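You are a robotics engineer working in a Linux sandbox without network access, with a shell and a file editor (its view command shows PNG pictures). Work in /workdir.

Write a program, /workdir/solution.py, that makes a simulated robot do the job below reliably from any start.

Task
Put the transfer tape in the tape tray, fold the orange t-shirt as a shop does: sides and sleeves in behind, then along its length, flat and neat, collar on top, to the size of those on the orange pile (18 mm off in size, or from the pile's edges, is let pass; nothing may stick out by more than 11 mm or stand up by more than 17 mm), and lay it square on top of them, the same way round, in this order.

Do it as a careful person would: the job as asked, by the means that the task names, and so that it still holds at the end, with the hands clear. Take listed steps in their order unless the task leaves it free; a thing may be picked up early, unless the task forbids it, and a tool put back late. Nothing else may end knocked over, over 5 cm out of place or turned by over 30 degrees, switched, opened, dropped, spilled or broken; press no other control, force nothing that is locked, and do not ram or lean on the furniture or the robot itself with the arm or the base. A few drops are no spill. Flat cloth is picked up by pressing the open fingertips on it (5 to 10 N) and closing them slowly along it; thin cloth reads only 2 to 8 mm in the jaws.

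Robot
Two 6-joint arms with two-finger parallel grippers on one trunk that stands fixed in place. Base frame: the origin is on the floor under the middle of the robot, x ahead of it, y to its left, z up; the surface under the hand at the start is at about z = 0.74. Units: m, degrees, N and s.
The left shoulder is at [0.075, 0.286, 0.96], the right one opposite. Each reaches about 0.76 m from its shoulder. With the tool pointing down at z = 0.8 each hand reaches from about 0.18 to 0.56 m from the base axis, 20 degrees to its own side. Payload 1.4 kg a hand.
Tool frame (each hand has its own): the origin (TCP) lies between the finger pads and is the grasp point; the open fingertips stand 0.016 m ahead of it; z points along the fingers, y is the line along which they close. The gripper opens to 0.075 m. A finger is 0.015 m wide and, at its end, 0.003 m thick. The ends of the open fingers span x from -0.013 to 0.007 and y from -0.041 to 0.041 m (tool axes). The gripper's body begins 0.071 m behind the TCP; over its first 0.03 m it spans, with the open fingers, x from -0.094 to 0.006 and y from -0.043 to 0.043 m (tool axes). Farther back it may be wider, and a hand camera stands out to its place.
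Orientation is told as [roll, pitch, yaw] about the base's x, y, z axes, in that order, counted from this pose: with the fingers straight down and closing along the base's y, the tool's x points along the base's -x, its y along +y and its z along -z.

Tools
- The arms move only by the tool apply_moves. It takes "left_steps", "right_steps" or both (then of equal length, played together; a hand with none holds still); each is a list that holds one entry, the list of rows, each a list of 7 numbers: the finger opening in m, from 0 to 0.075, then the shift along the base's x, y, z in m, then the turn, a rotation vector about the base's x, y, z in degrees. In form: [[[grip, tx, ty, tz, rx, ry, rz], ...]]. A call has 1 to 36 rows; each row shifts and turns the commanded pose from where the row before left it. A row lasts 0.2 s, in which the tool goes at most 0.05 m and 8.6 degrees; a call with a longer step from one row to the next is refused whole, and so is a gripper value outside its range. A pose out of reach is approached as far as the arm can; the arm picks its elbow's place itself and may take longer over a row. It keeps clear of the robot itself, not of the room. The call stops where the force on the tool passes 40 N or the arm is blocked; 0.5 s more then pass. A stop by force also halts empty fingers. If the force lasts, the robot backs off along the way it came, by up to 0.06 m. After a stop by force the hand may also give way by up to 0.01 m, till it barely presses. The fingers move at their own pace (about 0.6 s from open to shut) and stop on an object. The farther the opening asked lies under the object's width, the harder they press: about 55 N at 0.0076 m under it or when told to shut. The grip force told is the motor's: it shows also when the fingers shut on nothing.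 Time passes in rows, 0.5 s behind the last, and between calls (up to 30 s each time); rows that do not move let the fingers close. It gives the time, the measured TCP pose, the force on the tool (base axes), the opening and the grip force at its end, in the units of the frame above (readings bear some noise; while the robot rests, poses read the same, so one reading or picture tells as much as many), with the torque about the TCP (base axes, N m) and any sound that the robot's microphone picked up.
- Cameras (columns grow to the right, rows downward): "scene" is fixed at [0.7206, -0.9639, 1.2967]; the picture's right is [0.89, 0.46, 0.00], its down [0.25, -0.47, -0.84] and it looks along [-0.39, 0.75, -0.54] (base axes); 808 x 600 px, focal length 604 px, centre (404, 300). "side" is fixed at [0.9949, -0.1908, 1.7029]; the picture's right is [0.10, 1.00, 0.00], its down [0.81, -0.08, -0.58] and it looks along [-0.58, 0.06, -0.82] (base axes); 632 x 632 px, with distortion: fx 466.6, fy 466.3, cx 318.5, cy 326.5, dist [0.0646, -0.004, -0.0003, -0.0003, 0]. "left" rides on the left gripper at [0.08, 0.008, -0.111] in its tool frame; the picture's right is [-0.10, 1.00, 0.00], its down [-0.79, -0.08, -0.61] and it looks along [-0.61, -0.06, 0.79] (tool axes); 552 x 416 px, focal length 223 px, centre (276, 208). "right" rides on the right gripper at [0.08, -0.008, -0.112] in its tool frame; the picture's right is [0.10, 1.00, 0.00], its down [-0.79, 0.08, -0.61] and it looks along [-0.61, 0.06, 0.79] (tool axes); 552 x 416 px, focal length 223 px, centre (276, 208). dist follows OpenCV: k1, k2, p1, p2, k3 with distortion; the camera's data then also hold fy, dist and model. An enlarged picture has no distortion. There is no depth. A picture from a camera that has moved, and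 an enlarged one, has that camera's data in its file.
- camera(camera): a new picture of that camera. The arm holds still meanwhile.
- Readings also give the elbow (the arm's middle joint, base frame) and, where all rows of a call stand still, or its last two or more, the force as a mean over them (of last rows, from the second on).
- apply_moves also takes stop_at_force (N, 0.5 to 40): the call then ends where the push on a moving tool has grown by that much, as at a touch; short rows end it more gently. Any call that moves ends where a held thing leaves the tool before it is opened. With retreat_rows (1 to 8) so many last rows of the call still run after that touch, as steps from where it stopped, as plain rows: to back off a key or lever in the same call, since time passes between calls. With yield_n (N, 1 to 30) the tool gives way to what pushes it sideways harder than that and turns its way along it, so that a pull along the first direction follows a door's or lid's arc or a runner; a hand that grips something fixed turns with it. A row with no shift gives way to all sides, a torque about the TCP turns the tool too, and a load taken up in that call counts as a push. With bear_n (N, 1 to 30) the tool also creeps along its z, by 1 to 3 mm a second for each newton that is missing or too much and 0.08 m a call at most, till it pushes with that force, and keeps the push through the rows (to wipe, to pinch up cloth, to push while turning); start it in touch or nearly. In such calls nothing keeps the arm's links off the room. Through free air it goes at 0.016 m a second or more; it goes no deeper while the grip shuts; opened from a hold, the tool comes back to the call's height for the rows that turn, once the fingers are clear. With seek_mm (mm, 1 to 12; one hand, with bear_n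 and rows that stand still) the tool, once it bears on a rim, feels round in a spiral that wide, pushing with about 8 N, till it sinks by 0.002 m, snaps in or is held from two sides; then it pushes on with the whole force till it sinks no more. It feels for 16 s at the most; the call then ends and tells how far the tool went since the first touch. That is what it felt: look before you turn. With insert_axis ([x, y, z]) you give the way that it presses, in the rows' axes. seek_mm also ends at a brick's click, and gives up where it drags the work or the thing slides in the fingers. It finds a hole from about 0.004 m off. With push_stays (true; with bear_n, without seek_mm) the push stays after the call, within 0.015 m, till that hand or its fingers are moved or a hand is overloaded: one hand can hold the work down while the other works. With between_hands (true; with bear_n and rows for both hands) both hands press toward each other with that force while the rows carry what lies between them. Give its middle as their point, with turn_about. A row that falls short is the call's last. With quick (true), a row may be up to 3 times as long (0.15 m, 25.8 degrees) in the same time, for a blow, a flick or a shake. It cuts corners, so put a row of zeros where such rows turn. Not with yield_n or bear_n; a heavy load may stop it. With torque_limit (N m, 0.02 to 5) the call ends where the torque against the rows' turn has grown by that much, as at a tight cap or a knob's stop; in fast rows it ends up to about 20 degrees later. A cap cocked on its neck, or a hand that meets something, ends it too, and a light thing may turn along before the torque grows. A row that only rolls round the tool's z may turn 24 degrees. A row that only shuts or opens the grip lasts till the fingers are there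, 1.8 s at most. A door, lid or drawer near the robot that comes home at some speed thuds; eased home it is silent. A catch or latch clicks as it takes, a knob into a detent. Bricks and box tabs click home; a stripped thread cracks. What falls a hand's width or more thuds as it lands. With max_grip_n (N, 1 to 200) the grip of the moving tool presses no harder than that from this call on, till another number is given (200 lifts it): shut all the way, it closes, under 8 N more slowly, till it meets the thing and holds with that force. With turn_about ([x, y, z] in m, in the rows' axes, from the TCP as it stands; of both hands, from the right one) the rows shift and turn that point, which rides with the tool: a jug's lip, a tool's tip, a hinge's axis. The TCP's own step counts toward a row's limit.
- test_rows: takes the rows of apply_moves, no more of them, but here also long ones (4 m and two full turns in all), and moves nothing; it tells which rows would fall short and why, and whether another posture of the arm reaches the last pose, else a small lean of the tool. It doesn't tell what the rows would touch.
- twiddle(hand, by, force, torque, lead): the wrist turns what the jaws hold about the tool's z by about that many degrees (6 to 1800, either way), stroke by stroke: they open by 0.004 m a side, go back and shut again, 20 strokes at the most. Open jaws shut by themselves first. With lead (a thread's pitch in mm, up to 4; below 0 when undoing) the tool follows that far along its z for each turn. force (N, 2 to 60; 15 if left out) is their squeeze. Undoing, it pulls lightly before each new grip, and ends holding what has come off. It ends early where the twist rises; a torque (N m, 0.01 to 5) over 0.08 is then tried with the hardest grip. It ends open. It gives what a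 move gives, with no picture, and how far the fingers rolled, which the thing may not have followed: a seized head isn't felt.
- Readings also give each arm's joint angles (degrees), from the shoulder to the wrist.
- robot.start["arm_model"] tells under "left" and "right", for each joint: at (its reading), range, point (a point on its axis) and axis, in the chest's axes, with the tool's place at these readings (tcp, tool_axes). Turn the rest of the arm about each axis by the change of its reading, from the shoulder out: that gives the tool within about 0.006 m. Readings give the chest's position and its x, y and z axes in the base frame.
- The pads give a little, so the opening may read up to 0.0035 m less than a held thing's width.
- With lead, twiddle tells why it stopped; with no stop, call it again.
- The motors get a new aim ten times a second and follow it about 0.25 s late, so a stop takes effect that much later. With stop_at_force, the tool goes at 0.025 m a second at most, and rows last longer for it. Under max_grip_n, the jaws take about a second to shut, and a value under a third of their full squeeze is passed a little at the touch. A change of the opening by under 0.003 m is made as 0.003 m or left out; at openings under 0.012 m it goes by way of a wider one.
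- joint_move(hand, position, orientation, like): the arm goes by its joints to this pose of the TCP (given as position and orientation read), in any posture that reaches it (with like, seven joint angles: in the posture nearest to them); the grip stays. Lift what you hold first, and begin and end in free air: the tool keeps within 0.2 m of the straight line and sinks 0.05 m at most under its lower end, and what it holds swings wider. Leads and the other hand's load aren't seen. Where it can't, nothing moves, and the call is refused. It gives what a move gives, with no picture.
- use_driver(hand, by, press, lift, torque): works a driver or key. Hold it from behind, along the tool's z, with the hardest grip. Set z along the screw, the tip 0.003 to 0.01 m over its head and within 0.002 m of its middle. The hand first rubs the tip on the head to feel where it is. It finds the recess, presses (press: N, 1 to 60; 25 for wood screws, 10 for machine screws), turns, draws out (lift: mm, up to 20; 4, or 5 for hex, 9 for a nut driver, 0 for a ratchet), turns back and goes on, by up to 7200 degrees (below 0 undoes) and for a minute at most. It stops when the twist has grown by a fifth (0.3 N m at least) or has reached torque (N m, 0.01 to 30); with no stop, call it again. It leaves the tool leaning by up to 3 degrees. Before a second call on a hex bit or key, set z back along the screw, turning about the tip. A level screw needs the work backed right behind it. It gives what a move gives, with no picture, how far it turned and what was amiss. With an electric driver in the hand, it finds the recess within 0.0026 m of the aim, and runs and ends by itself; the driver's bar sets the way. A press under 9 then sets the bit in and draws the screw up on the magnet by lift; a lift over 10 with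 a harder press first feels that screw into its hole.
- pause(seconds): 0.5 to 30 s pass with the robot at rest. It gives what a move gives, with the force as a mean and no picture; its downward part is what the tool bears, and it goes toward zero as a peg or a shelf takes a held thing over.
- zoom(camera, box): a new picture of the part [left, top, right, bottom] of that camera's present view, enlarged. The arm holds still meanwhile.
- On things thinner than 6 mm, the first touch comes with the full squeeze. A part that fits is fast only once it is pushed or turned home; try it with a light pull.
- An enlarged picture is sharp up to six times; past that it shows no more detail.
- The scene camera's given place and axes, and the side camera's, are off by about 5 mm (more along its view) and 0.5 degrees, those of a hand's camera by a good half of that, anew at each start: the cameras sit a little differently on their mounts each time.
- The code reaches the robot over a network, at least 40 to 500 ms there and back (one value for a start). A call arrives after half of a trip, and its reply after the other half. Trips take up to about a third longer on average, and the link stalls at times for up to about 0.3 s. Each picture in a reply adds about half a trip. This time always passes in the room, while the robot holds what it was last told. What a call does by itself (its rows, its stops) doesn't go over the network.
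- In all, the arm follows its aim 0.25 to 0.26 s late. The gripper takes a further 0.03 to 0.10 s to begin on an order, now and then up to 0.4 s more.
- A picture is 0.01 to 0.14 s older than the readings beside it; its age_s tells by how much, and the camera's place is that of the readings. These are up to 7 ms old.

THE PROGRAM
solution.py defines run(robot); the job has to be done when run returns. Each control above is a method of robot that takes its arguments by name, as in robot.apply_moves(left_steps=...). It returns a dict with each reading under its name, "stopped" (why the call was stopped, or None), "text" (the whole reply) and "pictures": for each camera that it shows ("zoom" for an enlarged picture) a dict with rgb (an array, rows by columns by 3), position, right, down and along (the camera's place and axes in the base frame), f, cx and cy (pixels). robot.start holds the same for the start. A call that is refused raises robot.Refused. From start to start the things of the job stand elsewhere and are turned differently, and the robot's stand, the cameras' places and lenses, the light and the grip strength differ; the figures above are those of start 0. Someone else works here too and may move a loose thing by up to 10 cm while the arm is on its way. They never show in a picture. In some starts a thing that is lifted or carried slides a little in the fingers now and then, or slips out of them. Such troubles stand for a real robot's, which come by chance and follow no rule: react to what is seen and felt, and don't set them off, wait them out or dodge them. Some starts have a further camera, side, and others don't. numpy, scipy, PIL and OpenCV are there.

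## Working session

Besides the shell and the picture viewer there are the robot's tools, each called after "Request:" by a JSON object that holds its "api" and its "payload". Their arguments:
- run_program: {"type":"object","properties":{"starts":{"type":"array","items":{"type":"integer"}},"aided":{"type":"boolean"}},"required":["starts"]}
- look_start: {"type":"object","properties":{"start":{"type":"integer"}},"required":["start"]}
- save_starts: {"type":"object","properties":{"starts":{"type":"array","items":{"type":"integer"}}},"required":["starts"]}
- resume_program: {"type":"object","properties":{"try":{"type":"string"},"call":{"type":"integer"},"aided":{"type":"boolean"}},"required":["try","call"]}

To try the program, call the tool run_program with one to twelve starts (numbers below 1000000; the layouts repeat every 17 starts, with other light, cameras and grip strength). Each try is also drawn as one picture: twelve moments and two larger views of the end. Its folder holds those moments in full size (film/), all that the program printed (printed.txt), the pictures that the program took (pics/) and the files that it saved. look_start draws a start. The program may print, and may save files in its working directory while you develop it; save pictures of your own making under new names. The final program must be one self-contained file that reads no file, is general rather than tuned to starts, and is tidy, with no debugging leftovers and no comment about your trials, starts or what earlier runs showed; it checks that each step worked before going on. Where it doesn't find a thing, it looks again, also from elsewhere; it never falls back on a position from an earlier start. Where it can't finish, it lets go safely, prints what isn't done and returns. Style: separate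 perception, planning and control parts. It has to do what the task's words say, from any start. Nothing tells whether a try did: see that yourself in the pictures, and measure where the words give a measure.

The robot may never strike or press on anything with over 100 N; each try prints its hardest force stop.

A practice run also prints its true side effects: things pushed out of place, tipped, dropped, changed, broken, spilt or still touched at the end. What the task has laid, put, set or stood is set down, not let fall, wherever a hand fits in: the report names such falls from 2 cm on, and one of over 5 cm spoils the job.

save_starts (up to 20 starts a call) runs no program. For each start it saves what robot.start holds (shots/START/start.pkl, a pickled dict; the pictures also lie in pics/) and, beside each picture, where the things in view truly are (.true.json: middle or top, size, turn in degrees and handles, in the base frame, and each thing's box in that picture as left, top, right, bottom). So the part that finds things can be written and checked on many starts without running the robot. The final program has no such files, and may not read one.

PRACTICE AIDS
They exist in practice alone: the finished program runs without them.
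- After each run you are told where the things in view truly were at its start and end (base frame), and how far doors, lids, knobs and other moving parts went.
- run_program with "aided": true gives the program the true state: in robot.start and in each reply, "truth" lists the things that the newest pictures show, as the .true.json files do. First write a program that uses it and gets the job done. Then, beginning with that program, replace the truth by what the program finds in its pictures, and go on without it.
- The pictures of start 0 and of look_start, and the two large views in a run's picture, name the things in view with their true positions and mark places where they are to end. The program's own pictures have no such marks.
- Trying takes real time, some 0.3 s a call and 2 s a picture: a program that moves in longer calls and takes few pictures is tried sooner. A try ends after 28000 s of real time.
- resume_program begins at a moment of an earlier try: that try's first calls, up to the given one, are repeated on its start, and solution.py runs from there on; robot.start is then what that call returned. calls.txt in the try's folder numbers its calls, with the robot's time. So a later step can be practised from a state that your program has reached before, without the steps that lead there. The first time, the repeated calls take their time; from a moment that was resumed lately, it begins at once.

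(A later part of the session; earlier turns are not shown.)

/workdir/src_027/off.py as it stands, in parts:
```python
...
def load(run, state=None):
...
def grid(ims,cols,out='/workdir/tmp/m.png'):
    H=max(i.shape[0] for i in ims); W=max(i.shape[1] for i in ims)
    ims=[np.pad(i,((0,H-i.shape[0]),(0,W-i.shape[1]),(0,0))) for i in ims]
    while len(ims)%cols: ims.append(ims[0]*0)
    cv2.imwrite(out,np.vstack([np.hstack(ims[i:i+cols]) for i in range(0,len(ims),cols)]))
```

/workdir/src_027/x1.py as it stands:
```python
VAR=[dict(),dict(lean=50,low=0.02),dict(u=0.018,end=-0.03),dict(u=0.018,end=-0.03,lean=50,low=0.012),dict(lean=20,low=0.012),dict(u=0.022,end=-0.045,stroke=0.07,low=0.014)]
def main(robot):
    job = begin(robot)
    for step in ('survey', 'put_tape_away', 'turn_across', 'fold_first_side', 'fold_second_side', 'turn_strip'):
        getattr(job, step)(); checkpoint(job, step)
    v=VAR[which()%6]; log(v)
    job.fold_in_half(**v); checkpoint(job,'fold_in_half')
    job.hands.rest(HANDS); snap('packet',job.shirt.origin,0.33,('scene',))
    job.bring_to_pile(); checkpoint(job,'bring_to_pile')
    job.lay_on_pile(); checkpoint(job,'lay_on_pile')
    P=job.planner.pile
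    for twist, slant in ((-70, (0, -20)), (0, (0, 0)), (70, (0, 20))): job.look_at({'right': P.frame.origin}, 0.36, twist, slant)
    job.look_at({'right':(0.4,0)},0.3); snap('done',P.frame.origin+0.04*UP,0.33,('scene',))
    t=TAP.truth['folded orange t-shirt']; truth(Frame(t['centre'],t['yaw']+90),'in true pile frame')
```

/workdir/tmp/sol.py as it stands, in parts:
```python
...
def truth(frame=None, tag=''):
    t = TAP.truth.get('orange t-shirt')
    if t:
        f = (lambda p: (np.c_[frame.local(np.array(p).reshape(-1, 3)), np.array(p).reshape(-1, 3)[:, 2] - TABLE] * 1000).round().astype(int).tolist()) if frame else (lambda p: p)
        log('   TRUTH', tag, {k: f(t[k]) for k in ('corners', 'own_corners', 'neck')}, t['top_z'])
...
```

```bash
cd /workdir/src; cat f_job.py z_dev.py x1.py ed.py off.py
```

```text
# ---------------------------------------------------------------- the job

ATTEMPTS = 4
# Looks at the flat shirt: the spot on it, distance, twist of the tool and slant.
SURVEY_LOOKS = (((0.42, 0.13), 0.24, 80, (15, 0)), ((0.40, 0.10), 0.32, 0, (15, 0)),
                ((0.19, 0.20), 0.2, -30, (20, 15)), ((0.12, 0.21), 0.24, -90, (0, 0)),
                ((0.03, 0.09), 0.22, 20, (0, 0)), ((0.13, 0.2), 0.22, 80, (0, -10)),
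                ((0.2, 0.08), 0.36, 45, (0, 0)))
CLOTH_LOOKS = ((60, (5, 0), 0.32), (-20, (0, 0), 0.34), (100, (20, 10), 0.32), (-70, (0, -10), 0.36), (20, (25, -10), 0.38))


class Job:
    def __init__(self, robot):
        self.hands = Hands(robot)
        self.planner = self.hands.planner
        self.shirt = self.tape = None

    def look_at(self, targets, distance, twist=0., slant=(0., 0.), floor=0.83):
        """Pictures of one point for each hand given, taken together."""
        divide = (targets['left'][1] + targets['right'][1]) / 2 if len(targets) == 2 else None
        self.hands.travel({hand: self.planner.view_pose(hand, at_height(target, TABLE), distance, twist, slant, divide, floor)
                           for hand, target in targets.items()}, WIDE_OPEN)
        return self.hands.look(targets)

    def look_over_table(self, x=0.42, twist=0.):
        return [view for y in (0.45, 0.14)
                for view in self.look_at({hand: (x, SIDE[hand] * y) for hand in HANDS}, 0.42, twist)]

    def search(self, name, find, views=()):
        """Looks for a thing in the views at hand, then all over the table."""
        found = find(views) if views else None
        for x, twist in ((0.42, 0), (0.55, 60), (0.3, -60)):
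            if found is None:
                found = find(self.look_over_table(x, twist))
        if found is None:
            raise Trouble(f'the {name} is not to be seen')
        return found

    def survey(self):
        """Finds the shirt, by it the errors of both arms, and then the other things."""
        for attempt in range(ATTEMPTS):
            views = self.look_over_table(0.42 + 0.03 * attempt, 20 * attempt)
            shirt = match_shape(cloth_map(views, CLOTH), SHIRT, range(-180, 180, 4))[0]
            for (u, v), distance, twist, slant in SURVEY_LOOKS:
                spots = sorted([shirt.at(u, v), shirt.at(u, -v)], key=lambda spot: -spot[1])
                views += self.look_at(dict(zip(HANDS, spots)), distance, twist, slant, 0.81)
            self.shirt, misfits = calibrate({'left': views[::2], 'right': views[1::2]}, shirt)
            log('shirt', self.shirt.origin, self.shirt.heading, np.round(misfits, 1), [a.errors.round(1).tolist() for a in self.hands.arms.values()])  # DEV
            if len(misfits) >= len(views) - 3 and np.percentile(misfits, 80) < 2:
                break
        else:
            raise Trouble('the shirt is not seen lying flat')
        self.planner.tray = self.search('tray', find_tray, views)
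        self.tape = self.search('tape', find_tape, views)
        self.measure_pile(self.search('pile', lambda views: find_other_cloth(views, self.shirt), views))

    def measure_pile(self, near):
        for attempt in range(ATTEMPTS):
            views = [view for twist, slant in ((-70, (0, -20)), (0, (0, 0)), (70, (0, 20)))
                     for view in self.look_at({'right': near}, 0.33 + 0.03 * attempt, twist, slant)]
            with suppress(Trouble):
                self.planner.pile = find_pile(views, near)
                log('pile', self.planner.pile.frame.origin, self.planner.pile.frame.heading, np.round(self.planner.pile[1:], 4))  # DEV
                return
            near = self.search('pile', lambda views: find_other_cloth(views, self.shirt), views)
        raise Trouble('the pile cannot be measured')

    # ---- the tape

    def put_tape_away(self):
        """Brings the roll to the tray, by way of the table's middle if no one hand reaches both."""
        for _ in range(2 * ATTEMPTS):
            tray = self.planner.tray
            owner = 'left' if tray.frame.origin[1] > 0 else 'right'
            views = self.look_at({owner: tray.frame.origin}, 0.27)
            tray = self.planner.tray = self.search('tray', find_tray, views)
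            if outside(self.tape, tray) < 0:
                self.tape = self.search('tape', find_tape, views)
            log('tape', self.tape, 'tray', tray.frame.origin)  # DEV
            if outside(self.tape, tray) < -0.015:
                return
            grips = self.planner.roll_grips(owner, [self.tape, tray.frame.origin + 0.003 * UP])
            hand = owner if grips else next(hand for hand in HANDS if hand != owner)
            grips = grips or self.planner.roll_grips(hand, [self.tape, HANDOVER])
            if not grips:
                raise Trouble('the tape is out of reach')
            self.hands.rest([other for other in HANDS if other != hand])
            self.tape = self.search('tape', find_tape, self.carry_tape(hand, *grips, tray if hand == owner else None))
            self.hands.rest([hand] if hand != owner else [])
        raise Trouble('the tape does not get into the tray')

    def carry_tape(self, hand, grip, goal, tray):
        """One try at moving the roll; gives pictures of where the try ended."""
        hands = self.hands
        hands.hover({hand: grip}, WIDE_OPEN, 0.05)
        views = hands.look([hand])
        seen = find_tape(views)
        log('   grip', hand, grip[0], grip[1][:, 2], 'seen', seen)  # DEV
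        if seen is None or length((seen - self.tape) * FLAT) > 0.022:
            return views
        grip = grip[0] + (seen - self.tape) * FLAT, grip[1]
        hands.settle({hand: raised(grip, 0.025)})
        hands.settle({hand: grip})
        hands.grip([hand], 0, max_grip_n=15)
        taken = hands.pose(hand)
        log('   taken', taken[0], hands.gap(hand))  # DEV
        if hands.holds_roll(hand):
            goal = raised(goal, taken[0][2] - grip[0][2] + 0.001)
            hands.settle({hand: raised(taken, CARRY_HEIGHT)}, 0.005)
            hands.swing({hand: raised(goal, CARRY_HEIGHT)}, None, TABLE, 0.16)
        if hands.holds_roll(hand):
            hands.settle({hand: raised(goal, CARRY_HEIGHT)}, 0.005)
            if tray and not tray_is_under(hands.look([hand])[0], tray):
                log('   tray gone')  # DEV
                goal = taken
                hands.swing({hand: raised(goal, CARRY_HEIGHT)}, None, TABLE, 0.16)
            hands.settle({hand: goal}, 0.003)
        log('   down', hands.pose(hand)[0], hands.gap(hand))  # DEV
        hands.release([hand], 0.064, max_grip_n=200)
        return self.look_at({hand: hands.pose(hand)[0]}, 0.24)

    # ---- the shirt

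    def see_cloth(self, shape, spots, measure):
        """Looks at the shirt, more and more, till its known outline is found and can be measured."""
        views, expected = [], self.shirt
        for twist, slant, distance in CLOTH_LOOKS:
            views += self.look_at({hand: self.shirt.at(*spot) for hand, spot in spots.items()}, distance, twist, slant)
            if len(views) >= 2 * len(spots):
                frame, agreement = match_shape(cloth_map(views, CLOTH, self.planner.pile), shape,
                                               expected.heading + np.arange(-30, 31, 3))
                log('   seen', frame.origin, frame.heading, agreement)  # DEV
                if agreement > 0.6:
                    with suppress(Trouble):
                        outline = outline_of(views, CLOTH + 0.002, self.planner.pile)
                        self.shirt = fit_shape(outline, frame, shape)
                        return measure(self.shirt, outline, views)
        raise Trouble('the shirt does not lie as it should')

    def take(self, plan, opening):
        """Pinches the cloth with both hands where a plan's paths begin, a little deeper after each miss."""
        for attempt in range(ATTEMPTS):
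            paths = plan(0.004 * attempt)
            log('   plan', self.planner.last)  # DEV
            self.hands.hover(step_of(paths, 0), opening + 0.004 * attempt)
            if len(self.hands.pinch(step_of(paths, 0))) == len(paths):
                return paths
            self.hands.follow({hand: [raised(path[0], 0.004)] for hand, path in paths.items()}, 0.08)
            self.hands.release(paths)
        raise Trouble('the cloth cannot be pinched up')

    def carry(self, paths, speed):
        """Takes pinched cloth along the paths; where an arm falls short, on from the next step."""
        done, count = 0, max(map(len, paths.values()))
        while done < count:
            self.hands.follow(step_of(paths, slice(done, None)), speed)
            log('   carried', *[(1000 * (self.hands.pose(h)[0] - p[-1][0])).round(1) for h, p in paths.items()], [self.hands.gap(h) for h in paths])  # DEV
            if not all(map(self.hands.holds_cloth, paths)):
                raise Trouble('the cloth slipped from the fingers')
            done += 1 + np.argmin([self.hands.off(step_of(paths, index)) for index in range(done, count)])

    def stroke_out(self, ends, way):
        """Lets go low over the cloth and strokes the pinched ends flat."""
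        self.hands.settle(ends)
        self.hands.grip(ends, 0.02)
        self.hands.follow(self.planner.eased({hand: [(tip + share * way, axes) for share in (0.5, 1)]
                                              for hand, (tip, axes) in ends.items()}), 0.06)
        self.hands.withdraw(ends)

    def turn_across(self):
        """Turns the flat shirt so that both hands reach along one of its sides."""
        spots = {'left': (0.36, 0), 'right': (0.12, 0)}
        for _ in range(ATTEMPTS):
            paths, expected = self.planner.spin(self.shirt)
            log('   spin', self.planner.last, expected.at(SHIRT_MIDDLE))  # DEV
            self.hands.hover(step_of(paths, 0), 0.07)
            self.hands.slide(paths)
            self.shirt = expected
            self.see_cloth(SHIRT, spots, lambda *seen: None)
            log('spun', self.shirt.at(SHIRT_MIDDLE), self.shirt.heading)  # DEV
            if abs(wrap(self.shirt.heading - 92)) < 12 and length(self.shirt.at(SHIRT_MIDDLE) - expected.at(SHIRT_MIDDLE)) < 0.035:
                return
        raise Trouble('the shirt does not turn')

    def fold_first_side(self):
        """Lays the shirt face down with one side folded in on its back."""
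        fold = self.width / 2
        paths, laid = self.planner.flip(self.shirt, fold)
        self.take(lambda deeper: paths, 0.03)
        self.carry(step_of(paths, slice(1, 6)), 0.18)
        self.carry(step_of(paths, slice(6, None)), 0.14)
        self.hands.release(HANDS)
        self.shirt = laid

    def fold_second_side(self):
        """Folds the other side in, by the corner of the hem and by the cuff."""
        half = self.width / 2
        fold, hem_corner, cuff = self.see_cloth(folded_outline(left=half), {'left': (0.36, -0.01), 'right': (0.12, -0.03)},
                                                lambda frame, outline, views: measure_open_side(frame, outline, half))
        log('flipped', self.shirt.origin, self.shirt.heading, 'near', self.shirt.local(fold.origin), fold.heading, 'hem', self.shirt.local(hem_corner), 'sleeve', self.shirt.local(cuff.origin))  # DEV
        truth(self.shirt)  # DEV
        along, inset, diag, psi, stroke, lean = V['sleeve']

        def plan(deeper):
            return self.planner.fold_over(fold, {
                'left': (hem_corner + (0.015 + deeper) * (fold.across - fold.along), *V['hem']),
                'right': (cuff.at(along + deeper, inset + deeper), diag, diag + psi, lean)}, self.width)

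        paths = self.take(plan, 0.028)
        self.carry(step_of(paths, slice(1, None)), 0.12)
        if stroke:
            self.stroke_out({hand: (at_height(paths[hand][-1][0], CLOTH + height), paths[hand][-1][1])
                             for hand, height in (('left', 0.011), ('right', stroke))}, 0.045 * fold.across)
        else:
            self.hands.release(HANDS)
        self.shirt = Frame(fold.at(0, -half), fold.heading)

    def see_strip(self):
        """Measures the shirt with both sides in; its frame then lies midway between the folds."""
        half = self.width / 2
        self.shirt, width, shoulders = self.see_cloth(folded_outline(half, half), {'left': (0.32, 0), 'right': (0.05, 0)},
                                                      lambda frame, outline, views: measure_strip(frame, outline, views, half))
        log('strip', self.shirt.origin, self.shirt.heading, 'width %.4f' % width, shoulders)  # DEV
        truth(self.shirt)  # DEV
        return width, shoulders

    def turn_strip(self):
        width = self.see_strip()[0]
        paths, self.shirt = self.planner.strip_slide(self.shirt, width)
        log('   strip slide', self.planner.cost, self.planner.last, self.shirt.origin, self.shirt.heading)  # DEV
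        self.hands.hover(step_of(paths, 0), 0.07, 0.045)
        self.hands.slide(paths)

    def fold_in_half(self):
        """Lifts the strip by its shoulders and lays them on the hem, so that the collar comes on top."""
        width, shoulders = self.see_strip()
        strip = self.shirt
        paths = self.take(lambda deeper: self.planner.collar_lift(
            strip, {hand: point + [V['depth'] + deeper, 0] for hand, point in shoulders.items()}), 0.03)
        grips = {hand: strip.local(path[0][0]) for hand, path in paths.items()}
        self.carry(step_of(paths, slice(1, None)), 0.14)
        hem = find_hem(outline_of(self.hands.look(HANDS), CLOTH + 0.004, self.planner.pile), strip, width)
        log('   hem', strip.local(hem.origin), hem.heading - strip.heading, grips)  # DEV
        truth(hem)  # DEV
        snap('top', hem.at(-0.2) + 0.1 * UP, 0.42, ('scene',))  # DEV
        paths = self.planner.collar_lay(hem, grips)
        log('   lay', self.planner.last)  # DEV
        self.carry(paths, 0.12)
        snap('laid', hem.at(-0.1), 0.3, ('scene',))  # DEV
        if V['stroke']:
            self.stroke_out({hand: (at_height(path[-1][0], CLOTH + V['stroke']), path[-1][1]) for hand, path in paths.items()}, 0.06 * hem.along)
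        else:
            self.hands.release(HANDS, 0.03)
        self.shirt = Frame(hem.at(-HALF_LENGTH / 2), hem.heading)

    def see_packet(self):
        self.hands.rest(['left'])
        for attempt in range(ATTEMPTS):
            views = [view for twist, slant in ((-70, (0, -20)), (0, (0, 0)), (70, (0, 20)))
                     for view in self.look_at({'right': self.shirt.origin}, 0.33 + 0.03 * attempt, twist, slant)]
            with suppress(Trouble):
                packet, corner = find_packet(views, self.shirt)
                log('packet', packet.frame.origin, packet.frame.heading, 'turned', packet.frame.heading - self.shirt.heading, np.round(packet[1:], 4), corner)  # DEV
                truth(packet.frame)  # DEV
                self.shirt = packet.frame
                return packet, corner
        raise Trouble('the folded shirt is not to be seen')

    def bring_to_pile(self):
        paths, self.shirt = self.planner.packet_slide(self.see_packet()[0])
        log('   packet slide', self.planner.last, self.shirt.origin, self.shirt.heading)  # DEV
        self.hands.hover(step_of(paths, 0), 0.07, 0.06)
        self.hands.slide(paths)

    def lay_on_pile(self):
        (packet, corner), pile = self.see_packet(), self.planner.pile
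        corner = corner + V['corner']
        paths = self.take(lambda deeper: self.planner.drag(packet.frame, packet.frame.at(*corner + deeper),
                                                           pile.frame.at(*corner + deeper + [0.003, 0.002]), top=V['top']), V['opening'])
        self.carry(step_of(paths, slice(1, 9)), 0.09)
        snap('drag', pile.frame.at(0.08, 0.1), 0.4, ('scene',))  # DEV
        self.carry(step_of(paths, slice(9, None)), 0.09)
        self.hands.settle(step_of(paths, -1))
        self.hands.look(['right'])  # DEV
        self.hands.release(['right'], 0.03)

    @property
    def width(self):
        return self.planner.pile.width - 0.003


# ---------------------------------------------------------------- dev
import os, re, pickle, time
np.set_printoptions(precision=4, suppress=True, linewidth=220)
def log(*a):
    with open('log.txt', 'a') as f: print(*a, file=f)
def which(): return int(re.search(r'start(\d+)', os.getcwd()).group(1))
class Tap:
    def __init__(s, robot, calls=0):
        s.robot = robot; s.start = dict(robot.start); s.Refused = robot.Refused; s.calls = calls; s.truth = {}; s.t0 = time.time(); s.t = 0; s.note(s.start); s.pics = dict(s.start.get('pictures') or {}); s.n = 0
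    def note(s, r):
        for t in r.get('truth') or []:
            if 'centre' in t and not (t['name'].startswith('folded') and t['centre'][2] < 0.76): s.truth[t['name']] = t
        s.t = r.get('t', s.t)
    def __getattr__(s, name):
        def call(**kw):
            r = getattr(s.robot, name)(**kw); s.calls += 1; s.note(r)
            if name == 'apply_moves':
                extra = [l for l in r['text'].split('\n') if not l.startswith(('t:', 'left_', 'right_', 'chest', 'left joints allow', 'right joints allow', 'stops so', 'hardest', 'truth'))]
                if extra: log('   NOTE', s.calls, extra)
                if r['stopped']: log('   STOPPED', s.calls, r['stopped'])
            return r
        return call
TAP = None; SEEN = []
_picture = Hands.picture
def picture(s, hand):
    p = _picture(s, hand)
    SEEN.append((TAP.calls, hand, {**p, 'rgb': cv2.imencode('.png', p['rgb'])[1]}, s.reading(hand), s.gap(hand), dict(TAP.truth), s.arms[hand].errors))
    return p
Hands.picture = picture
def say(job, tag, hands=HANDS):
    h = job.hands
    log('%-9s #%d t=%.0f rt=%.0f' % (tag, TAP.calls, TAP.t, time.time() - TAP.t0), *['| %s %s F%s gap %.1f' % (k[0], h.pose(k)[0], h.reply[k + '_force'], 1000 * h.gap(k)) for k in hands])
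def snap(tag, X, size=0.45, cams=('side',)):
    for c in cams:
        if c not in TAP.pics:
            try: TAP.pics[c] = TAP.camera(camera=c)['pictures'][c]
            except TAP.Refused: c = 'scene'; TAP.pics[c] = TAP.pics.get(c) or TAP.camera(camera=c)['pictures'][c]
        p = TAP.pics[c]; d = np.asarray(X) - p['position']; z = d @ p['along']
        u = p['f'] * (d @ p['right']) / z + p['cx']; v = p['f'] * (d @ p['down']) / z + p['cy']; s = p['f'] * size / z / 2; H, W = p['rgb'].shape[:2]
        box = [int(max(0, u - s * 1.33)), int(max(0, v - s)), int(min(W, u + s * 1.33)), int(min(H, v + s))]
        if box[2] - box[0] < 10 or box[3] - box[1] < 10: continue
        TAP.n += 1; cv2.imwrite('z%02d_%s_%s.jpg' % (TAP.n, tag, c), TAP.zoom(camera=c, box=box)['pictures']['zoom']['rgb'][:, :, ::-1])
def truth(frame=None, tag=''):
    t = TAP.truth.get('orange t-shirt')
    if t:
        f = (lambda p: (np.c_[frame.local(np.array(p).reshape(-1, 3)), np.array(p).reshape(-1, 3)[:, 2] - TABLE] * 1000).round().astype(int).tolist()) if frame else (lambda p: p)
        log('   TRUTH', tag, {k: f(t[k]) for k in ('corners', 'own_corners', 'neck')}, t['top_z'])
def flat(o):
    if isinstance(o, Frame): return ('Frame', o.origin, o.heading)
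    if isinstance(o, Box): return ('Box', [flat(x) for x in o])
    return o
def unflat(o):
    if isinstance(o, tuple) and isinstance(o[0], str): return Frame(*o[1:]) if o[0] == 'Frame' else Box(*map(unflat, o[1]))
    return o
def checkpoint(job, tag):
    log('== CHECKPOINT', tag, 'call', TAP.calls, 't=%.0f rt=%.0f' % (TAP.t, time.time() - TAP.t0))
    pickle.dump(dict(calls=TAP.calls, start={k: v for k, v in TAP.start.items() if k in ('arm_model', 'chest position', 'chest axes')}, reply={k: v for k, v in job.hands.reply.items() if k != 'pictures'}, opening=job.hands.opening,
                     errors={h: a.errors for h, a in job.hands.arms.items()}, boxes=[flat(job.planner.pile), flat(job.planner.tray)], state={k: flat(v) for k, v in vars(job).items() if k not in ('hands', 'planner')}), open('state_%s.pkl' % tag, 'wb'))
def begin(robot, resume=None):
    global TAP
    st = pickle.load(open(resume, 'rb')) if resume else None
    TAP = Tap(robot, st['calls'] if st else 0)
    if st: TAP.start.update({**st['reply'], **st['start']})
    job = Job(TAP)
    if st:
        job.hands.opening = st['opening']
        for h in HANDS: job.hands.arms[h].errors = st['errors'][h]
        job.planner.pile, job.planner.tray = map(unflat, st['boxes'])
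        for k, v in st['state'].items(): setattr(job, k, unflat(v))
    return job
def run(robot):
    import traceback
    try: main(robot)
    except Exception: log(traceback.format_exc())
    finally: pickle.dump(SEEN, open('seen.pkl', 'wb'))
SLEEVE=[(0.024,0.013,0,0,0,15),(0.024,0.013,30,-60,0,15),(0.05,0.013,30,-60,0,15),(0.016,0.016,-14,50,0,15),(0.05,0.013,30,-60,0.012,15),(0.016,0.016,-14,50,0.012,15)]
HEMV=[(-180,-180,0),(-135,-205,0),(-180,-180,30)]
COLLAR=[dict(diag=25,psi=0,lean=20,stroke=0.016,depth=0.016,inset=0.014),dict(diag=25,psi=0,lean=20,stroke=0.016,depth=0.024,inset=0.016),
        dict(diag=40,psi=70,lean=10,stroke=0,depth=0.017,inset=0.016),dict(diag=40,psi=70,lean=10,stroke=0.016,depth=0.023,inset=0.016)]
def variants(k):
    V.update(COLLAR[k%4]); V.update(sleeve=SLEEVE[k//2%6],hem=HEMV[k%3],corner=np.array([(0.01,0.02),(0.006,0.016)][k//6%2]),opening=0.05,top=[0.06,0.045][k//3%2]); log(V)
def pile_looks(job):
    for twist, slant in ((-70, (0, -20)), (0, (0, 0)), (70, (0, 20))): job.look_at({'right': job.planner.pile.frame.origin}, 0.36, twist, slant)
    t=TAP.truth['folded orange t-shirt']; T=Frame(t['centre'],t['yaw']+90); log('   PILE',T.origin,T.heading); truth(T,'in true pile frame')
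    c=T.local(np.array(TAP.truth['orange t-shirt']['corners'])); a=heading_of(c-c.mean(0)); da=np.mean((a%90)-45)
    log('   OFF',c.mean(0),da); return Frame(T.at(*c.mean(0)),T.heading+da),T
def main(robot):
    job = begin(robot); variants(which()%12)
    for step in ('survey', 'put_tape_away', 'turn_across', 'fold_first_side', 'fold_second_side', 'turn_strip','fold_in_half'):
        getattr(job, step)(); checkpoint(job, step)
    job.hands.rest(HANDS); snap('packet',job.shirt.origin,0.3,('scene',))
    job.bring_to_pile(); checkpoint(job,'bring_to_pile')
    job.lay_on_pile(); checkpoint(job,'lay_on_pile')
    P=job.planner.pile; F,T=pile_looks(job); snap('dropped',P.frame.origin+0.04*UP,0.3,('scene',))
    G=Frame(T.at(-0.008,0),T.heading)
    paths={h:[raised(p,P.top-TABLE+0.005) for p in path] for h,path in job.planner.slide(frames_between(F,0,G.origin,G.heading,4),{'right':(0,0,0)}).items()}
    job.hands.hover(step_of(paths,0),0.07,0.05); job.hands.slide(paths)
    pile_looks(job); job.look_at({'right':(0.4,0)},0.3); snap('done',P.frame.origin+0.04*UP,0.3,('scene',))
def sub(f,a,b):
    s=open(f).read(); assert s.count(a)==1,(f,a,s.count(a)); open(f,'w').write(s.replace(a,b))
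def between(f,a,b,new):
    s=open(f).read(); i=s.index(a); j=s.index(b,i) if b else len(s); open(f,'w').write(s[:i]+new+s[j:])
import sys, glob; sys.path.insert(0,'/workdir/tmp'); sys.path.insert(0,'/workdir/dev')
from sol import *
import sol
sol.log=print
from mont import mont
def load(run, state=None):
    seen=pickle.load(open(f'/workdir/runs/{run}/seen.pkl','rb'))
    arms={h:Arm(np.array([0.06,0.3*SIDE[h],0.96])) for h in HANDS}; views=[]
    for call,h,pic,reading,gap,tr,*e in seen:
        if e: arms[h].errors=e[0]
        pic['rgb']=cv2.imdecode(pic['rgb'],1); v=View(pic,arms[h],reading,gap); v.rgb=pic['rgb']; v.hand=h; v.call=call; v.truth=tr; views.append(v)
    if state:
        st=pickle.load(open(state if '/' in state else f'/workdir/runs/{run}/state_{state}.pkl','rb'))
        for h in HANDS: arms[h].errors=st['errors'][h]
    return arms,views
def true_shirt(t):
    c=np.array(t['own_corners']); n=np.array(t['neck']); hem=c[np.argsort(-length(c-n))[:2]].mean(0)
    return Frame(n,heading_of(hem-n))
def overlay(v,polys=(),z=CLOTH,edges=True):
    im=v.rgb[:,:,::-1].copy()
    if edges:
        for p in v.edge: cv2.circle(im,tuple(int(x) for x in p),1,(255,0,0),-1)
    for P in polys:
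        P=np.vstack([np.linspace(a,b,20) for a,b in zip(P,np.roll(P,-1,0))]); px=v.pixels(P)
        for a,b in zip(px,px[1:]):
            if a[0]!=-99 and b[0]!=-99: cv2.line(im,tuple(int(x*4-2) for x in a),tuple(int(x*4-2) for x in b),(0,255,0),1,cv2.LINE_AA,2)
    return im
def ortho(views,frame,box,z=0.75,cell=0.0009):
    """best-view mosaic, u to the right, v up"""
    G=np.dstack(np.meshgrid(np.arange(box[0],box[1],cell),np.arange(box[3],box[2],-cell))); P=frame.world(G); P[...,2]=z
    out=np.zeros(P.shape,np.uint8); best=np.full(P.shape[:2],9.)
    for v in views:
        px=v.pixels(P); im=sample(v.rgb[:,:,::-1].copy(),px); c=v.camera()[0]
        bad=cv2.dilate((sample(v.dark.astype(np.float32),px,1.)>0.5).astype(np.uint8)&(px[...,1]>165),np.ones((9,9)))>0
        bad|=(px.min(-1)<2)|(px[...,0]>550)|(px[...,1]>414)
        d=length(P-c)**2/(c[2]-z)+bad*3
        m=d<best; out[m]=im[m]; best[m]=d[m]
    return out
def state(run,tag):
    st=pickle.load(open(f'/workdir/runs/{run}/state_{tag}.pkl','rb')); st['state']={k:unflat(v) for k,v in st['state'].items()}; st['pile']=unflat(st['boxes'][0]); return st
def label(im,t): cv2.putText(im,str(t),(4,18),0,0.6,(0,160,0),2); return im
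def grid(ims,cols,out='/workdir/tmp/m.png'):
    H=max(i.shape[0] for i in ims); W=max(i.shape[1] for i in ims)
    ims=[np.pad(i,((0,H-i.shape[0]),(0,W-i.shape[1]),(0,0))) for i in ims]
    while len(ims)%cols: ims.append(ims[0]*0)
    cv2.imwrite(out,np.vstack([np.hstack(ims[i:i+cols]) for i in range(0,len(ims),cols)]))
```

```bash
cd /workdir; ls runs | tail -20; ls runs/028*312* | head -50; cat tmp/v4.py; cat dev/mont.py; cat runs/028*312*/log.txt | cut -c1-260
```

```text
027_start304
027_start305
027_start306
027_start307
027_start308
027_start309
027_start310
027_start311
028_start312
028_start313
028_start314
028_start315
028_start316
028_start317
028_start318
028_start319
028_start320
028_start321
028_start322
028_start323
calls.txt
film
film.png
log.txt
pics
printed.txt
seen.pkl
solution.py
state_bring_to_pile.pkl
state_fold_first_side.pkl
state_fold_in_half.pkl
state_fold_second_side.pkl
state_lay_on_pile.pkl
state_put_tape_away.pkl
state_survey.pkl
state_turn_across.pkl
state_turn_strip.pkl
z01_top_scene.jpg
z02_laid_scene.jpg
z03_packet_scene.jpg
z04_drag_scene.jpg
z05_dropped_scene.jpg
z06_done_scene.jpg
import sys; sys.path.insert(0,'/workdir/src')
from off import *
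R=sys.argv[1]; mode=sys.argv[2]; ims=[]
for d in sorted(glob.glob(f'/workdir/runs/{R}_start*')):
    run=os.path.basename(d); k=int(run.split('start')[1])
    try:
        arms,views=load(run); L=open(d+'/log.txt').read()
        if mode=='strip':
            st=state(run,'fold_second_side'); c=st['calls']; vs=[v for v in views if c<v.call<c+10]
            im=ortho(vs,st['state']['shirt'],(-0.04,0.51,-0.135,0.135),0.748,0.0009)
        elif mode=='packet':
            st=state(run,'fold_in_half'); c=st['calls']; vs=[v for v in views if c<v.call][:3]
            im=ortho(vs,st['state']['shirt'],(-0.16,0.16,-0.16,0.16),0.757,0.0008)
        elif mode in('drop','end'):
            st=state(run,'lay_on_pile'); c=st['calls']; vs=[v for v in views if c<v.call]; vs=vs[:3] if mode=='drop' else vs[-4:-1]
            t=views[18].truth['folded orange t-shirt']; T=Frame(t['centre'],t['yaw']+90); cell=0.0008
            im=ortho(vs,T,(-0.17,0.17,-0.16,0.16),0.79,cell)
            for p in rim(rectangle(-.122,.122,-.1075,.1075),30): cv2.circle(im,(int((p[0]+.17)/cell),int((.16-p[1])/cell)),1,(0,255,0),-1)
        ims.append(label(im,k))
    except Exception as e: print(k,repr(e)[:80])
grid(ims,3 if mode=='strip' else 4)
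import sys, cv2, numpy as np, os
def mont(files,out,cols=3,w=600):
    ims=[]
    for f in files:
        im=cv2.imread(f) if isinstance(f,str) else f
        h=int(w*0.75); s=min(w/im.shape[1],h/im.shape[0])
        im=cv2.resize(im,None,fx=s,fy=s,interpolation=cv2.INTER_AREA if s<1 else cv2.INTER_CUBIC)
        c=np.zeros((h,w,3),np.uint8); c[:min(h,im.shape[0]),:min(w,im.shape[1])]=im[:h,:w]
        if isinstance(f,str): cv2.putText(c,os.path.basename(f)[:-4],(4,16),0,0.55,(0,255,0),2)
        ims.append(c)
    while len(ims)%cols: ims.append(ims[0]*0)
    cv2.imwrite(out,np.vstack([np.hstack(ims[i:i+cols]) for i in range(0,len(ims),cols)]))
if __name__=='__main__':
    mont(sys.argv[3:],'/workdir/tmp/m.png',int(sys.argv[1]),int(sys.argv[2]))
{'diag': 25, 'psi': 0, 'lean': 20, 'stroke': 0.016, 'depth': 0.016, 'inset': 0.014, 'sleeve': (0.024, 0.013, 0, 0, 0, 15), 'hem': (-180, -180, 0), 'corner': array([0.01, 0.02]), 'opening': 0.05, 'top': 0.06}
shirt [ 0.1879 -0.1305  0.742 ] 3.7870601262264767 [1.  0.8 0.5 0.7 0.8 1.  1.  0.8 1.3 0.5 0.7 0.4 1.  0.6 1.1 0.7 0.6 0.9] [[0.2, -1.7, 0.8, 0.7, 0.4, 0.5, 0.0, 0.6, -1.4, 3.8, 1.2, 5.6, 5.4, -4.9, 3.9, -0.1, -0.0, 0.0, -1.3, -0.1, -6.1], [0.1, -2.1, 1.6, 2.
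pile [ 0.3845 -0.545   0.742 ] 21.355998077961544 [0.2312 0.2057 0.779 ]
== CHECKPOINT survey call 50 t=72 rt=54
tape [ 0.6578 -0.4627  0.74  ] tray [0.552 0.298 0.742]
   grip right [ 0.6623 -0.4639  0.7478] [ 0.5671 -0.1544 -0.809 ] seen [ 0.6621 -0.464   0.74  ]
   taken [ 0.6661 -0.4667  0.7479] 0.0512
   down [0.424  0.0037 0.7508] 0.0512
tape [0.4246 0.0059 0.74  ] tray [0.552 0.298 0.742]
   grip left [0.4254 0.0052 0.7464] [ 0.1083 -0.0874 -0.9903] seen [ 0.4272 -0.0052  0.74  ]
   taken [ 0.4274 -0.0059  0.7455] 0.0502
   down [0.5518 0.2991 0.7527] 0.0499
tape [0.544  0.2943 0.74  ] tray [0.552 0.298 0.742]
== CHECKPOINT put_tape_away call 105 t=150 rt=155
   spin (np.float64(0.023142487189209415), array([ 9., 15.,  0.,  4.,  7.,  0.])) [ 0.4   -0.07   0.742]
   over [-1.4 -0.4  9.4] [-1.4  0.3 10. ]
   bear [ 0.5 -1.9  4. ] [-1.1  0.9 -0.9]
   slid [ 7.6 -4.6  0.4] [-3.5 -2.8  1.5]
   seen [ 0.4122 -0.2972  0.742 ] 92.99999999999999 0.83135694
spun [ 0.3994 -0.067   0.742 ] 92.00631748350696
== CHECKPOINT turn_across call 119 t=175 rt=228
   plan (np.float64(0.09739932679375674), array([14., 48.,  3.,  5., 46.,  3.]))
   over [-0.2  0.   8.9] [-0.3  0.5  8.4]
   bear [ 0.5  0.1 -0.1] [ 0.9  0.  -0.3]
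   shut [ 2.1 -0.3  0.3] [ 3.7 -0.8  0. ] [0.0029, 0.0035]
   lift [-0.3 -1.   3.5] [-1.  -0.8  5.3] [0.0029, 0.0035]
   carried [-1.7 -0.1 -8.6] [-2.5  5.1 -5.4] [0.0026, 0.0032]
   carried [ 6.9 -1.6 13.9] [ 9.9 -3.5  7.8] [0.0026, 0.0032]
== CHECKPOINT fold_first_side call 129 t=202 rt=379
   seen [ 0.2777 -0.3055  0.742 ] 90.0 0.9475765
flipped [ 0.2832 -0.3051  0.742 ] 90.91732564799196 near [0.     0.0958] 91.75868059413858 hem [ 0.4823 -0.1819] sleeve [ 0.1007 -0.2856]
   TRUTH  {'corners': [[98, -273, 4], [481, -181, 2], [475, 98, 7], [4, 80, 9]], 'own_corners': [[482, 23, 12], [481, -181, 2], [98, -273, 4], [98, -74, 7]], 'neck': [[1, -5, 2]]} 0.763
   plan (np.float64(0.0), array([0., 0., 0., 0., 0., 0.]))
   over [-1.9  0.2  9.6] [-0.2 -1.   8.3]
   bear [ 0.3 -0.3 -0.4] [ 1.5 -0.9  0.2]
   shut [ 0.6  0.2 -0.6] [ 1.7 -1.4  0.2] [0.0029, 0.0019]
   lift [-2.9  0.6  5.2] [-3.1 -2.5  2.7] [0.0029, 0.0019]
   carried [ 5.  -1.5  8. ] [ 7.1 -0.5  7.5] [0.0029, 0.0019]
== CHECKPOINT fold_second_side call 147 t=230 rt=479
   seen [ 0.3032 -0.3014  0.742 ] 91.75868059413858 0.9485963
   taper -0.4
strip [ 0.3022 -0.3008  0.742 ] 91.90683325160666 width 0.2048 {'left': array([0.008 , 0.0902]), 'right': array([ 0.0052, -0.0856])}
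   TRUTH  {'corners': [[9, -97, 9], [477, -99, 2], [475, 97, 7], [5, 88, 9]], 'own_corners': [[479, 23, 13], [473, -30, 16], [104, 36, 26], [100, -61, 11]], 'neck': [[1, 3, 2]]} 0.771
   strip slide 5.524381961286845 (np.float64(0.01650582941148393), array([16., 16.,  1.,  0.,  0.,  0.])) [ 0.2932 -0.2183  0.742 ] 44.0
   over [-1.5  1.1 10.4] [-0.1 -0.8 11.2]
   bear [-1.3  0.9 -0.4] [-0.3 -1.1  2.8]
   slid [ 0.4 -2.1  4. ] [11.  -0.1  1.6]
== CHECKPOINT turn_strip call 162 t=257 rt=556
   seen [ 0.3088 -0.2268  0.742 ] 47.0 0.90105176
   taper -4.7
strip [ 0.3078 -0.2287  0.742 ] 47.28786862080946 width 0.1985 {'left': array([0.0114, 0.0928]), 'right': array([ 0.0065, -0.0811])}
   TRUTH  {'corners': [[474, -84, 13], [471, 88, 7], [12, 93, 9], [10, -92, 7]], 'own_corners': [[474, 13, 14], [467, -26, 22], [111, 41, 25], [102, -59, 11]], 'neck': [[5, 9, 2]]} 0.77
   plan (np.float64(0.03681955831513761), array([30.,  9.,  0.,  1.,  2.,  1.]))
   over [-0.9  1.3 11. ] [ 0.7 -0.8 10.1]
   bear [-0.5 -0.3  5.5] [ 0.  -1.1  1. ]
   shut [ 2.7 -3.2  5.7] [1.1 2.1 1. ] [0.0035, 0.0032]
   lift [0.6 0.3 7.8] [-2.5  2.1  7.5] [0.0035, 0.0029]
   carried [ 0.5  1.9 -4.1] [ 1.7 -0.8 -0.7] [0.0035, 0.0029]
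   hem [ 0.2235 -0.0203] -0.5948604244181013 {'left': array([0.0274, 0.0928]), 'right': array([ 0.0225, -0.0811])}
   TRUTH  {'corners': [[3, -94, 2], [-6, 102, 7], [-281, 111, 241], [-297, -67, 268]], 'own_corners': [[1, 27, 14], [-4, -26, 14], [-240, 44, 173], [-265, -48, 199]], 'neck': [[-297, 18, 269]]} 1.021
   lay (np.float64(0.029251449561285003), array([23.,  8.,  0., 10.,  8.,  0.]))
   carried [-0.2 -2.6 12.1] [-1.9 -5.6  5.8] [0.0035, 0.0029]
== CHECKPOINT fold_in_half call 188 t=308 rt=778
packet [ 0.3978 -0.1674  0.742 ] 48.63962529490996 turned 1.946617098518601 [0.2415 0.2163 0.765 ] [-0.1162 -0.0973]
   TRUTH  {'corners': [[114, -94, 2], [120, 103, 8], [-105, 107, 9], [-110, -95, 9]], 'own_corners': [[118, 28, 12], [112, -25, 13], [4, 18, 4], [-35, 12, 13]], 'neck': [[95, -3, 7]]} 0.781
   packet slide (np.float64(0.0), array([0., 0., 0.])) [ 0.3978 -0.1533  0.742 ] 66.35599807796154
   over [0.4 0.4 9.5]
   bear [1.1 0.8 6. ]
   slid [ 0.4 -4.1  5.7]
== CHECKPOINT bring_to_pile call 206 t=337 rt=841
packet [ 0.3973 -0.16    0.742 ] 60.91937186972373 turned -5.436626208237811 [0.2398 0.2175 0.765 ] [-0.1157 -0.0969]
   TRUTH  {'corners': [[112, -95, 2], [119, 102, 8], [-105, 105, 9], [-112, -93, 20]], 'own_corners': [[117, 26, 12], [111, -26, 12], [1, 15, 5], [-34, 10, 13]], 'neck': [[93, -3, 6]]} 0.781
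   plan (np.float64(0.0), array([0., 0., 0.]))
   over [0.7 0.7 9.3]
   bear [1.3 1.3 6. ]
   shut [5.6 4.9 6.3] [0.007]
   lift [-0.2  4.8 12.2] [0.0067]
   carried [ 1.  -0.6  1.5] [0.0067]
   carried [2.1 1.7 3.1] [0.0064]
== CHECKPOINT lay_on_pile call 229 t=379 rt=1013
   PILE [ 0.391 -0.541  0.742] 21.0
   TRUTH in true pile frame {'corners': [[113, -58, 44], [93, 127, 31], [-130, 99, 40], [-111, -100, 48]], 'own_corners': [[101, 60, 52], [98, 8, 52], [-15, 31, 46], [-48, 21, 57]], 'neck': [[80, 25, 48]]} 0.82
   OFF [-0.009   0.0171] 7.549854265275833
   over [ 0.8 -0.6 11.3]
   bear [ 1.1 -0.2  6.1]
   slid [-2.4  9.   5.9]
   PILE [ 0.391 -0.541  0.742] 21.0
   TRUTH in true pile frame {'corners': [[113, -58, 44], [93, 127, 31], [-130, 99, 40], [-111, -100, 47]], 'own_corners': [[101, 60, 52], [99, 8, 52], [-15, 30, 47], [-48, 21, 57]], 'neck': [[80, 24, 49]]} 0.821
   OFF [-0.009   0.0171] 7.549854265275833
```

```bash
cd /workdir/src; python3 ../tmp/v4.py 028 end; cd ..; python3 - <<'E'
import json,pickle
s=pickle.load(open('runs/028_start312/seen.pkl','rb'))
print(json.dumps(s[-1][5]['orange t-shirt'])); print(json.dumps(s[-1][5]['folded orange t-shirt']))
E
cat runs/028_start312/printed.txt
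```

```text
314 FileNotFoundError(2, 'No such file or directory')
315 FileNotFoundError(2, 'No such file or directory')
317 FileNotFoundError(2, 'No such file or directory')
319 FileNotFoundError(2, 'No such file or directory')
320 FileNotFoundError(2, 'No such file or directory')
{"name": "orange t-shirt", "centre": [0.361, -0.534, 0.793], "corners": [[0.517, -0.555, 0.784], [0.432, -0.389, 0.771], [0.234, -0.495, 0.78], [0.323, -0.674, 0.787]], "top_z": 0.821, "own_corners": [[0.464, -0.449, 0.792], [0.481, -0.498, 0.792], [0.366, -0.518, 0.787], [0.339, -0.539, 0.797]], "lies_open": 0.28, "neck": [0.457, -0.49, 0.789]}
{"name": "folded orange t-shirt", "centre": [0.391, -0.541, 0.771], "size": [0.215, 0.244, 0.021], "yaw": -69.0, "tilt": 0, "foot_top_z": [0.761, 0.781]}
```

View /workdir/tmp/m.png

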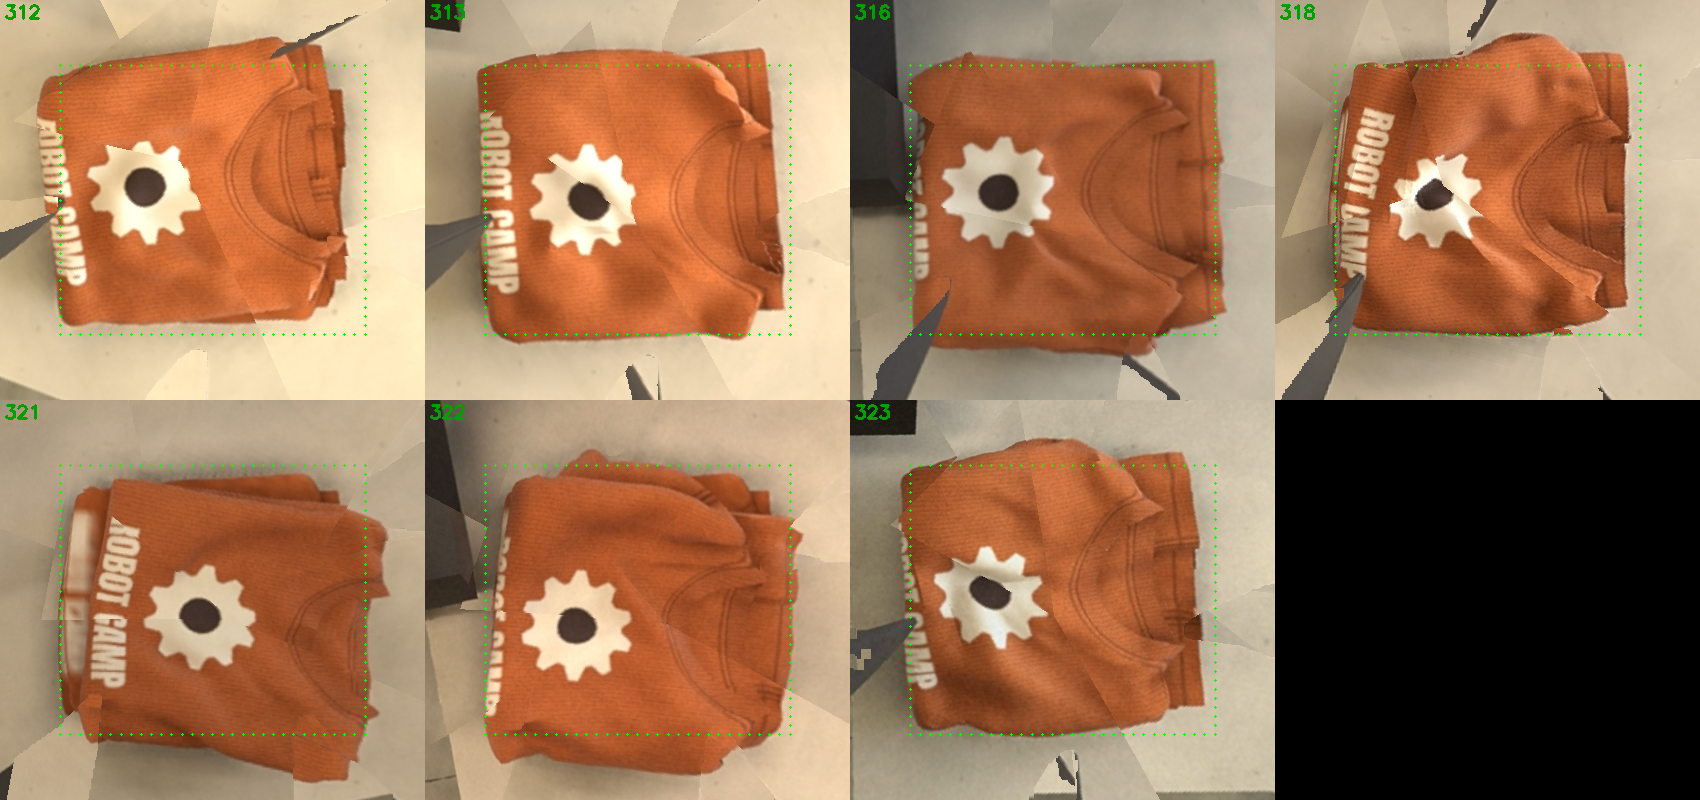

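```bash
cd /workdir/src; cat ../runs/028_start319/log.txt | cut -c1-200 | tail -12; python3 - <<'E'
from off import *
arms,views=load('028_start319')
print(len(views), views[-1].truth['folded orange t-shirt'])
ims=[]
for v in views[:4]+views[18:22]:
    im=v.rgb[:,:,::-1].copy(); im[v.orange]=im[v.orange]//2+np.array([0,127,0],np.uint8); ims.append(im)
grid(ims,4)
E
grep -h -B3 -A3 "STOPPED\|held up" ../runs/028_start323/log.txt ../runs/028_start316/log.txt | cut -c1-250; grep -h NOTE ../runs/028*/log.txt | cut -c1-250
```

```text
    try: main(robot)
         ~~~~^^^^^^^
  File "solution.py", line 1424, in main
    getattr(job, step)(); checkpoint(job, step)
    ~~~~~~~~~~~~~~~~~~^^
  File "solution.py", line 1098, in survey
    self.measure_pile(self.search('pile', lambda views: find_other_cloth(views, self.shirt), views))
                      ~~~~~~~~~~~^^^^^^^^^^^^^^^^^^^^^^^^^^^^^^^^^^^^^^^^^^^^^^^^^^^^^^^^^^^^^^^^^^
  File "solution.py", line 1079, in search
    raise Trouble(f'the {name} is not to be seen')
<run_path>.Trouble: the pile is not to be seen

30 {'name': 'folded orange t-shirt', 'centre': [0.406, -0.517, 0.771], 'size': [0.215, 0.244, 0.021], 'yaw': -87.0, 'tilt': 0, 'foot_top_z': [0.761, 0.781]}
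   slid [ 4.2 -7.5  1.8] [10.4  1.4  2.5]
== CHECKPOINT turn_strip call 159 t=242 rt=657
   NOTE 160 ["left hand out of reach, approached as far as the arm can: row 8 (row 8: the arm can't take that pose from this posture; short by 0.004 m and 6.0 degrees)"]
   travel held up 0.04654897045561298
   NOTE 161 ['stopped in row 8 (left hand): the arm was blocked; the commanded pose is now the measured one']
   STOPPED 161 stopped in row 8 (left hand): the arm was blocked; the commanded pose is now the measured one
   seen [ 0.3019 -0.2229  0.742 ] 50.0 0.84629476
   taper 0.9
strip [ 0.3105 -0.2254  0.742 ] 51.2198682979828 width 0.1931 {'left': array([0.0211, 0.0916]), 'right': array([ 0.002 , -0.0609])}
   NOTE 167 ['left hand out of reach, approached as far as the arm can: row 10 (row 10: the arm would meet the other arm; short by 0.019 m and 3.0 degrees)', 'right hand out of reach, approached as far as the arm can: row 10 (row 10: the arm would me
   NOTE 168 ['left hand out of reach, approached as far as the arm can: row 1 (row 1: the arm would meet the other arm; short by 0.012 m and 1.0 degrees)']
   NOTE 171 ['right hand out of reach, approached as far as the arm can: row 12 (row 12: the arm would meet the other arm; short by 0.021 m and 1.0 degrees)']
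   NOTE 172 ['right hand out of reach, approached as far as the arm can: row 1 (row 1: the arm would meet the other arm; short by 0.016 m and 0.0 degrees)']
   NOTE 173 ['right hand out of reach, approached as far as the arm can: row 2 (row 2: the arm would meet the other arm; short by 0.016 m and 0.0 degrees)']
   NOTE 174 ['right hand out of reach, approached as far as the arm can: row 1 (row 1: the arm would meet the other arm; short by 0.006 m and 0.0 degrees)']
   NOTE 178 ['the left forearm leant on something, up to 6 N']
   NOTE 109 ['right hand out of reach, approached as far as the arm can: row 9 (row 9: joint 4 at its end (1 is at the shoulder); short by 0.005 m and 8.0 degrees)']
   NOTE 185 ['right hand out of reach, approached as far as the arm can: row 1 (row 1: the arm would meet the other arm; short by 0.017 m and 6.0 degrees)']
   NOTE 189 ['right hand out of reach, approached as far as the arm can: row 1 (row 1: joint 4 at its end (1 is at the shoulder); short by 0.022 m and 0.0 degrees)']
   NOTE 86 ['left hand out of reach, approached as far as the arm can: row 1 (row 1: joint 4 at its end (1 is at the shoulder); short by 0.005 m and 2.0 degrees)']
   NOTE 160 ["left hand out of reach, approached as far as the arm can: row 8 (row 8: the arm can't take that pose from this posture; short by 0.004 m and 6.0 degrees)"]
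   NOTE 161 ['stopped in row 8 (left hand): the arm was blocked; the commanded pose is now the measured one']
```

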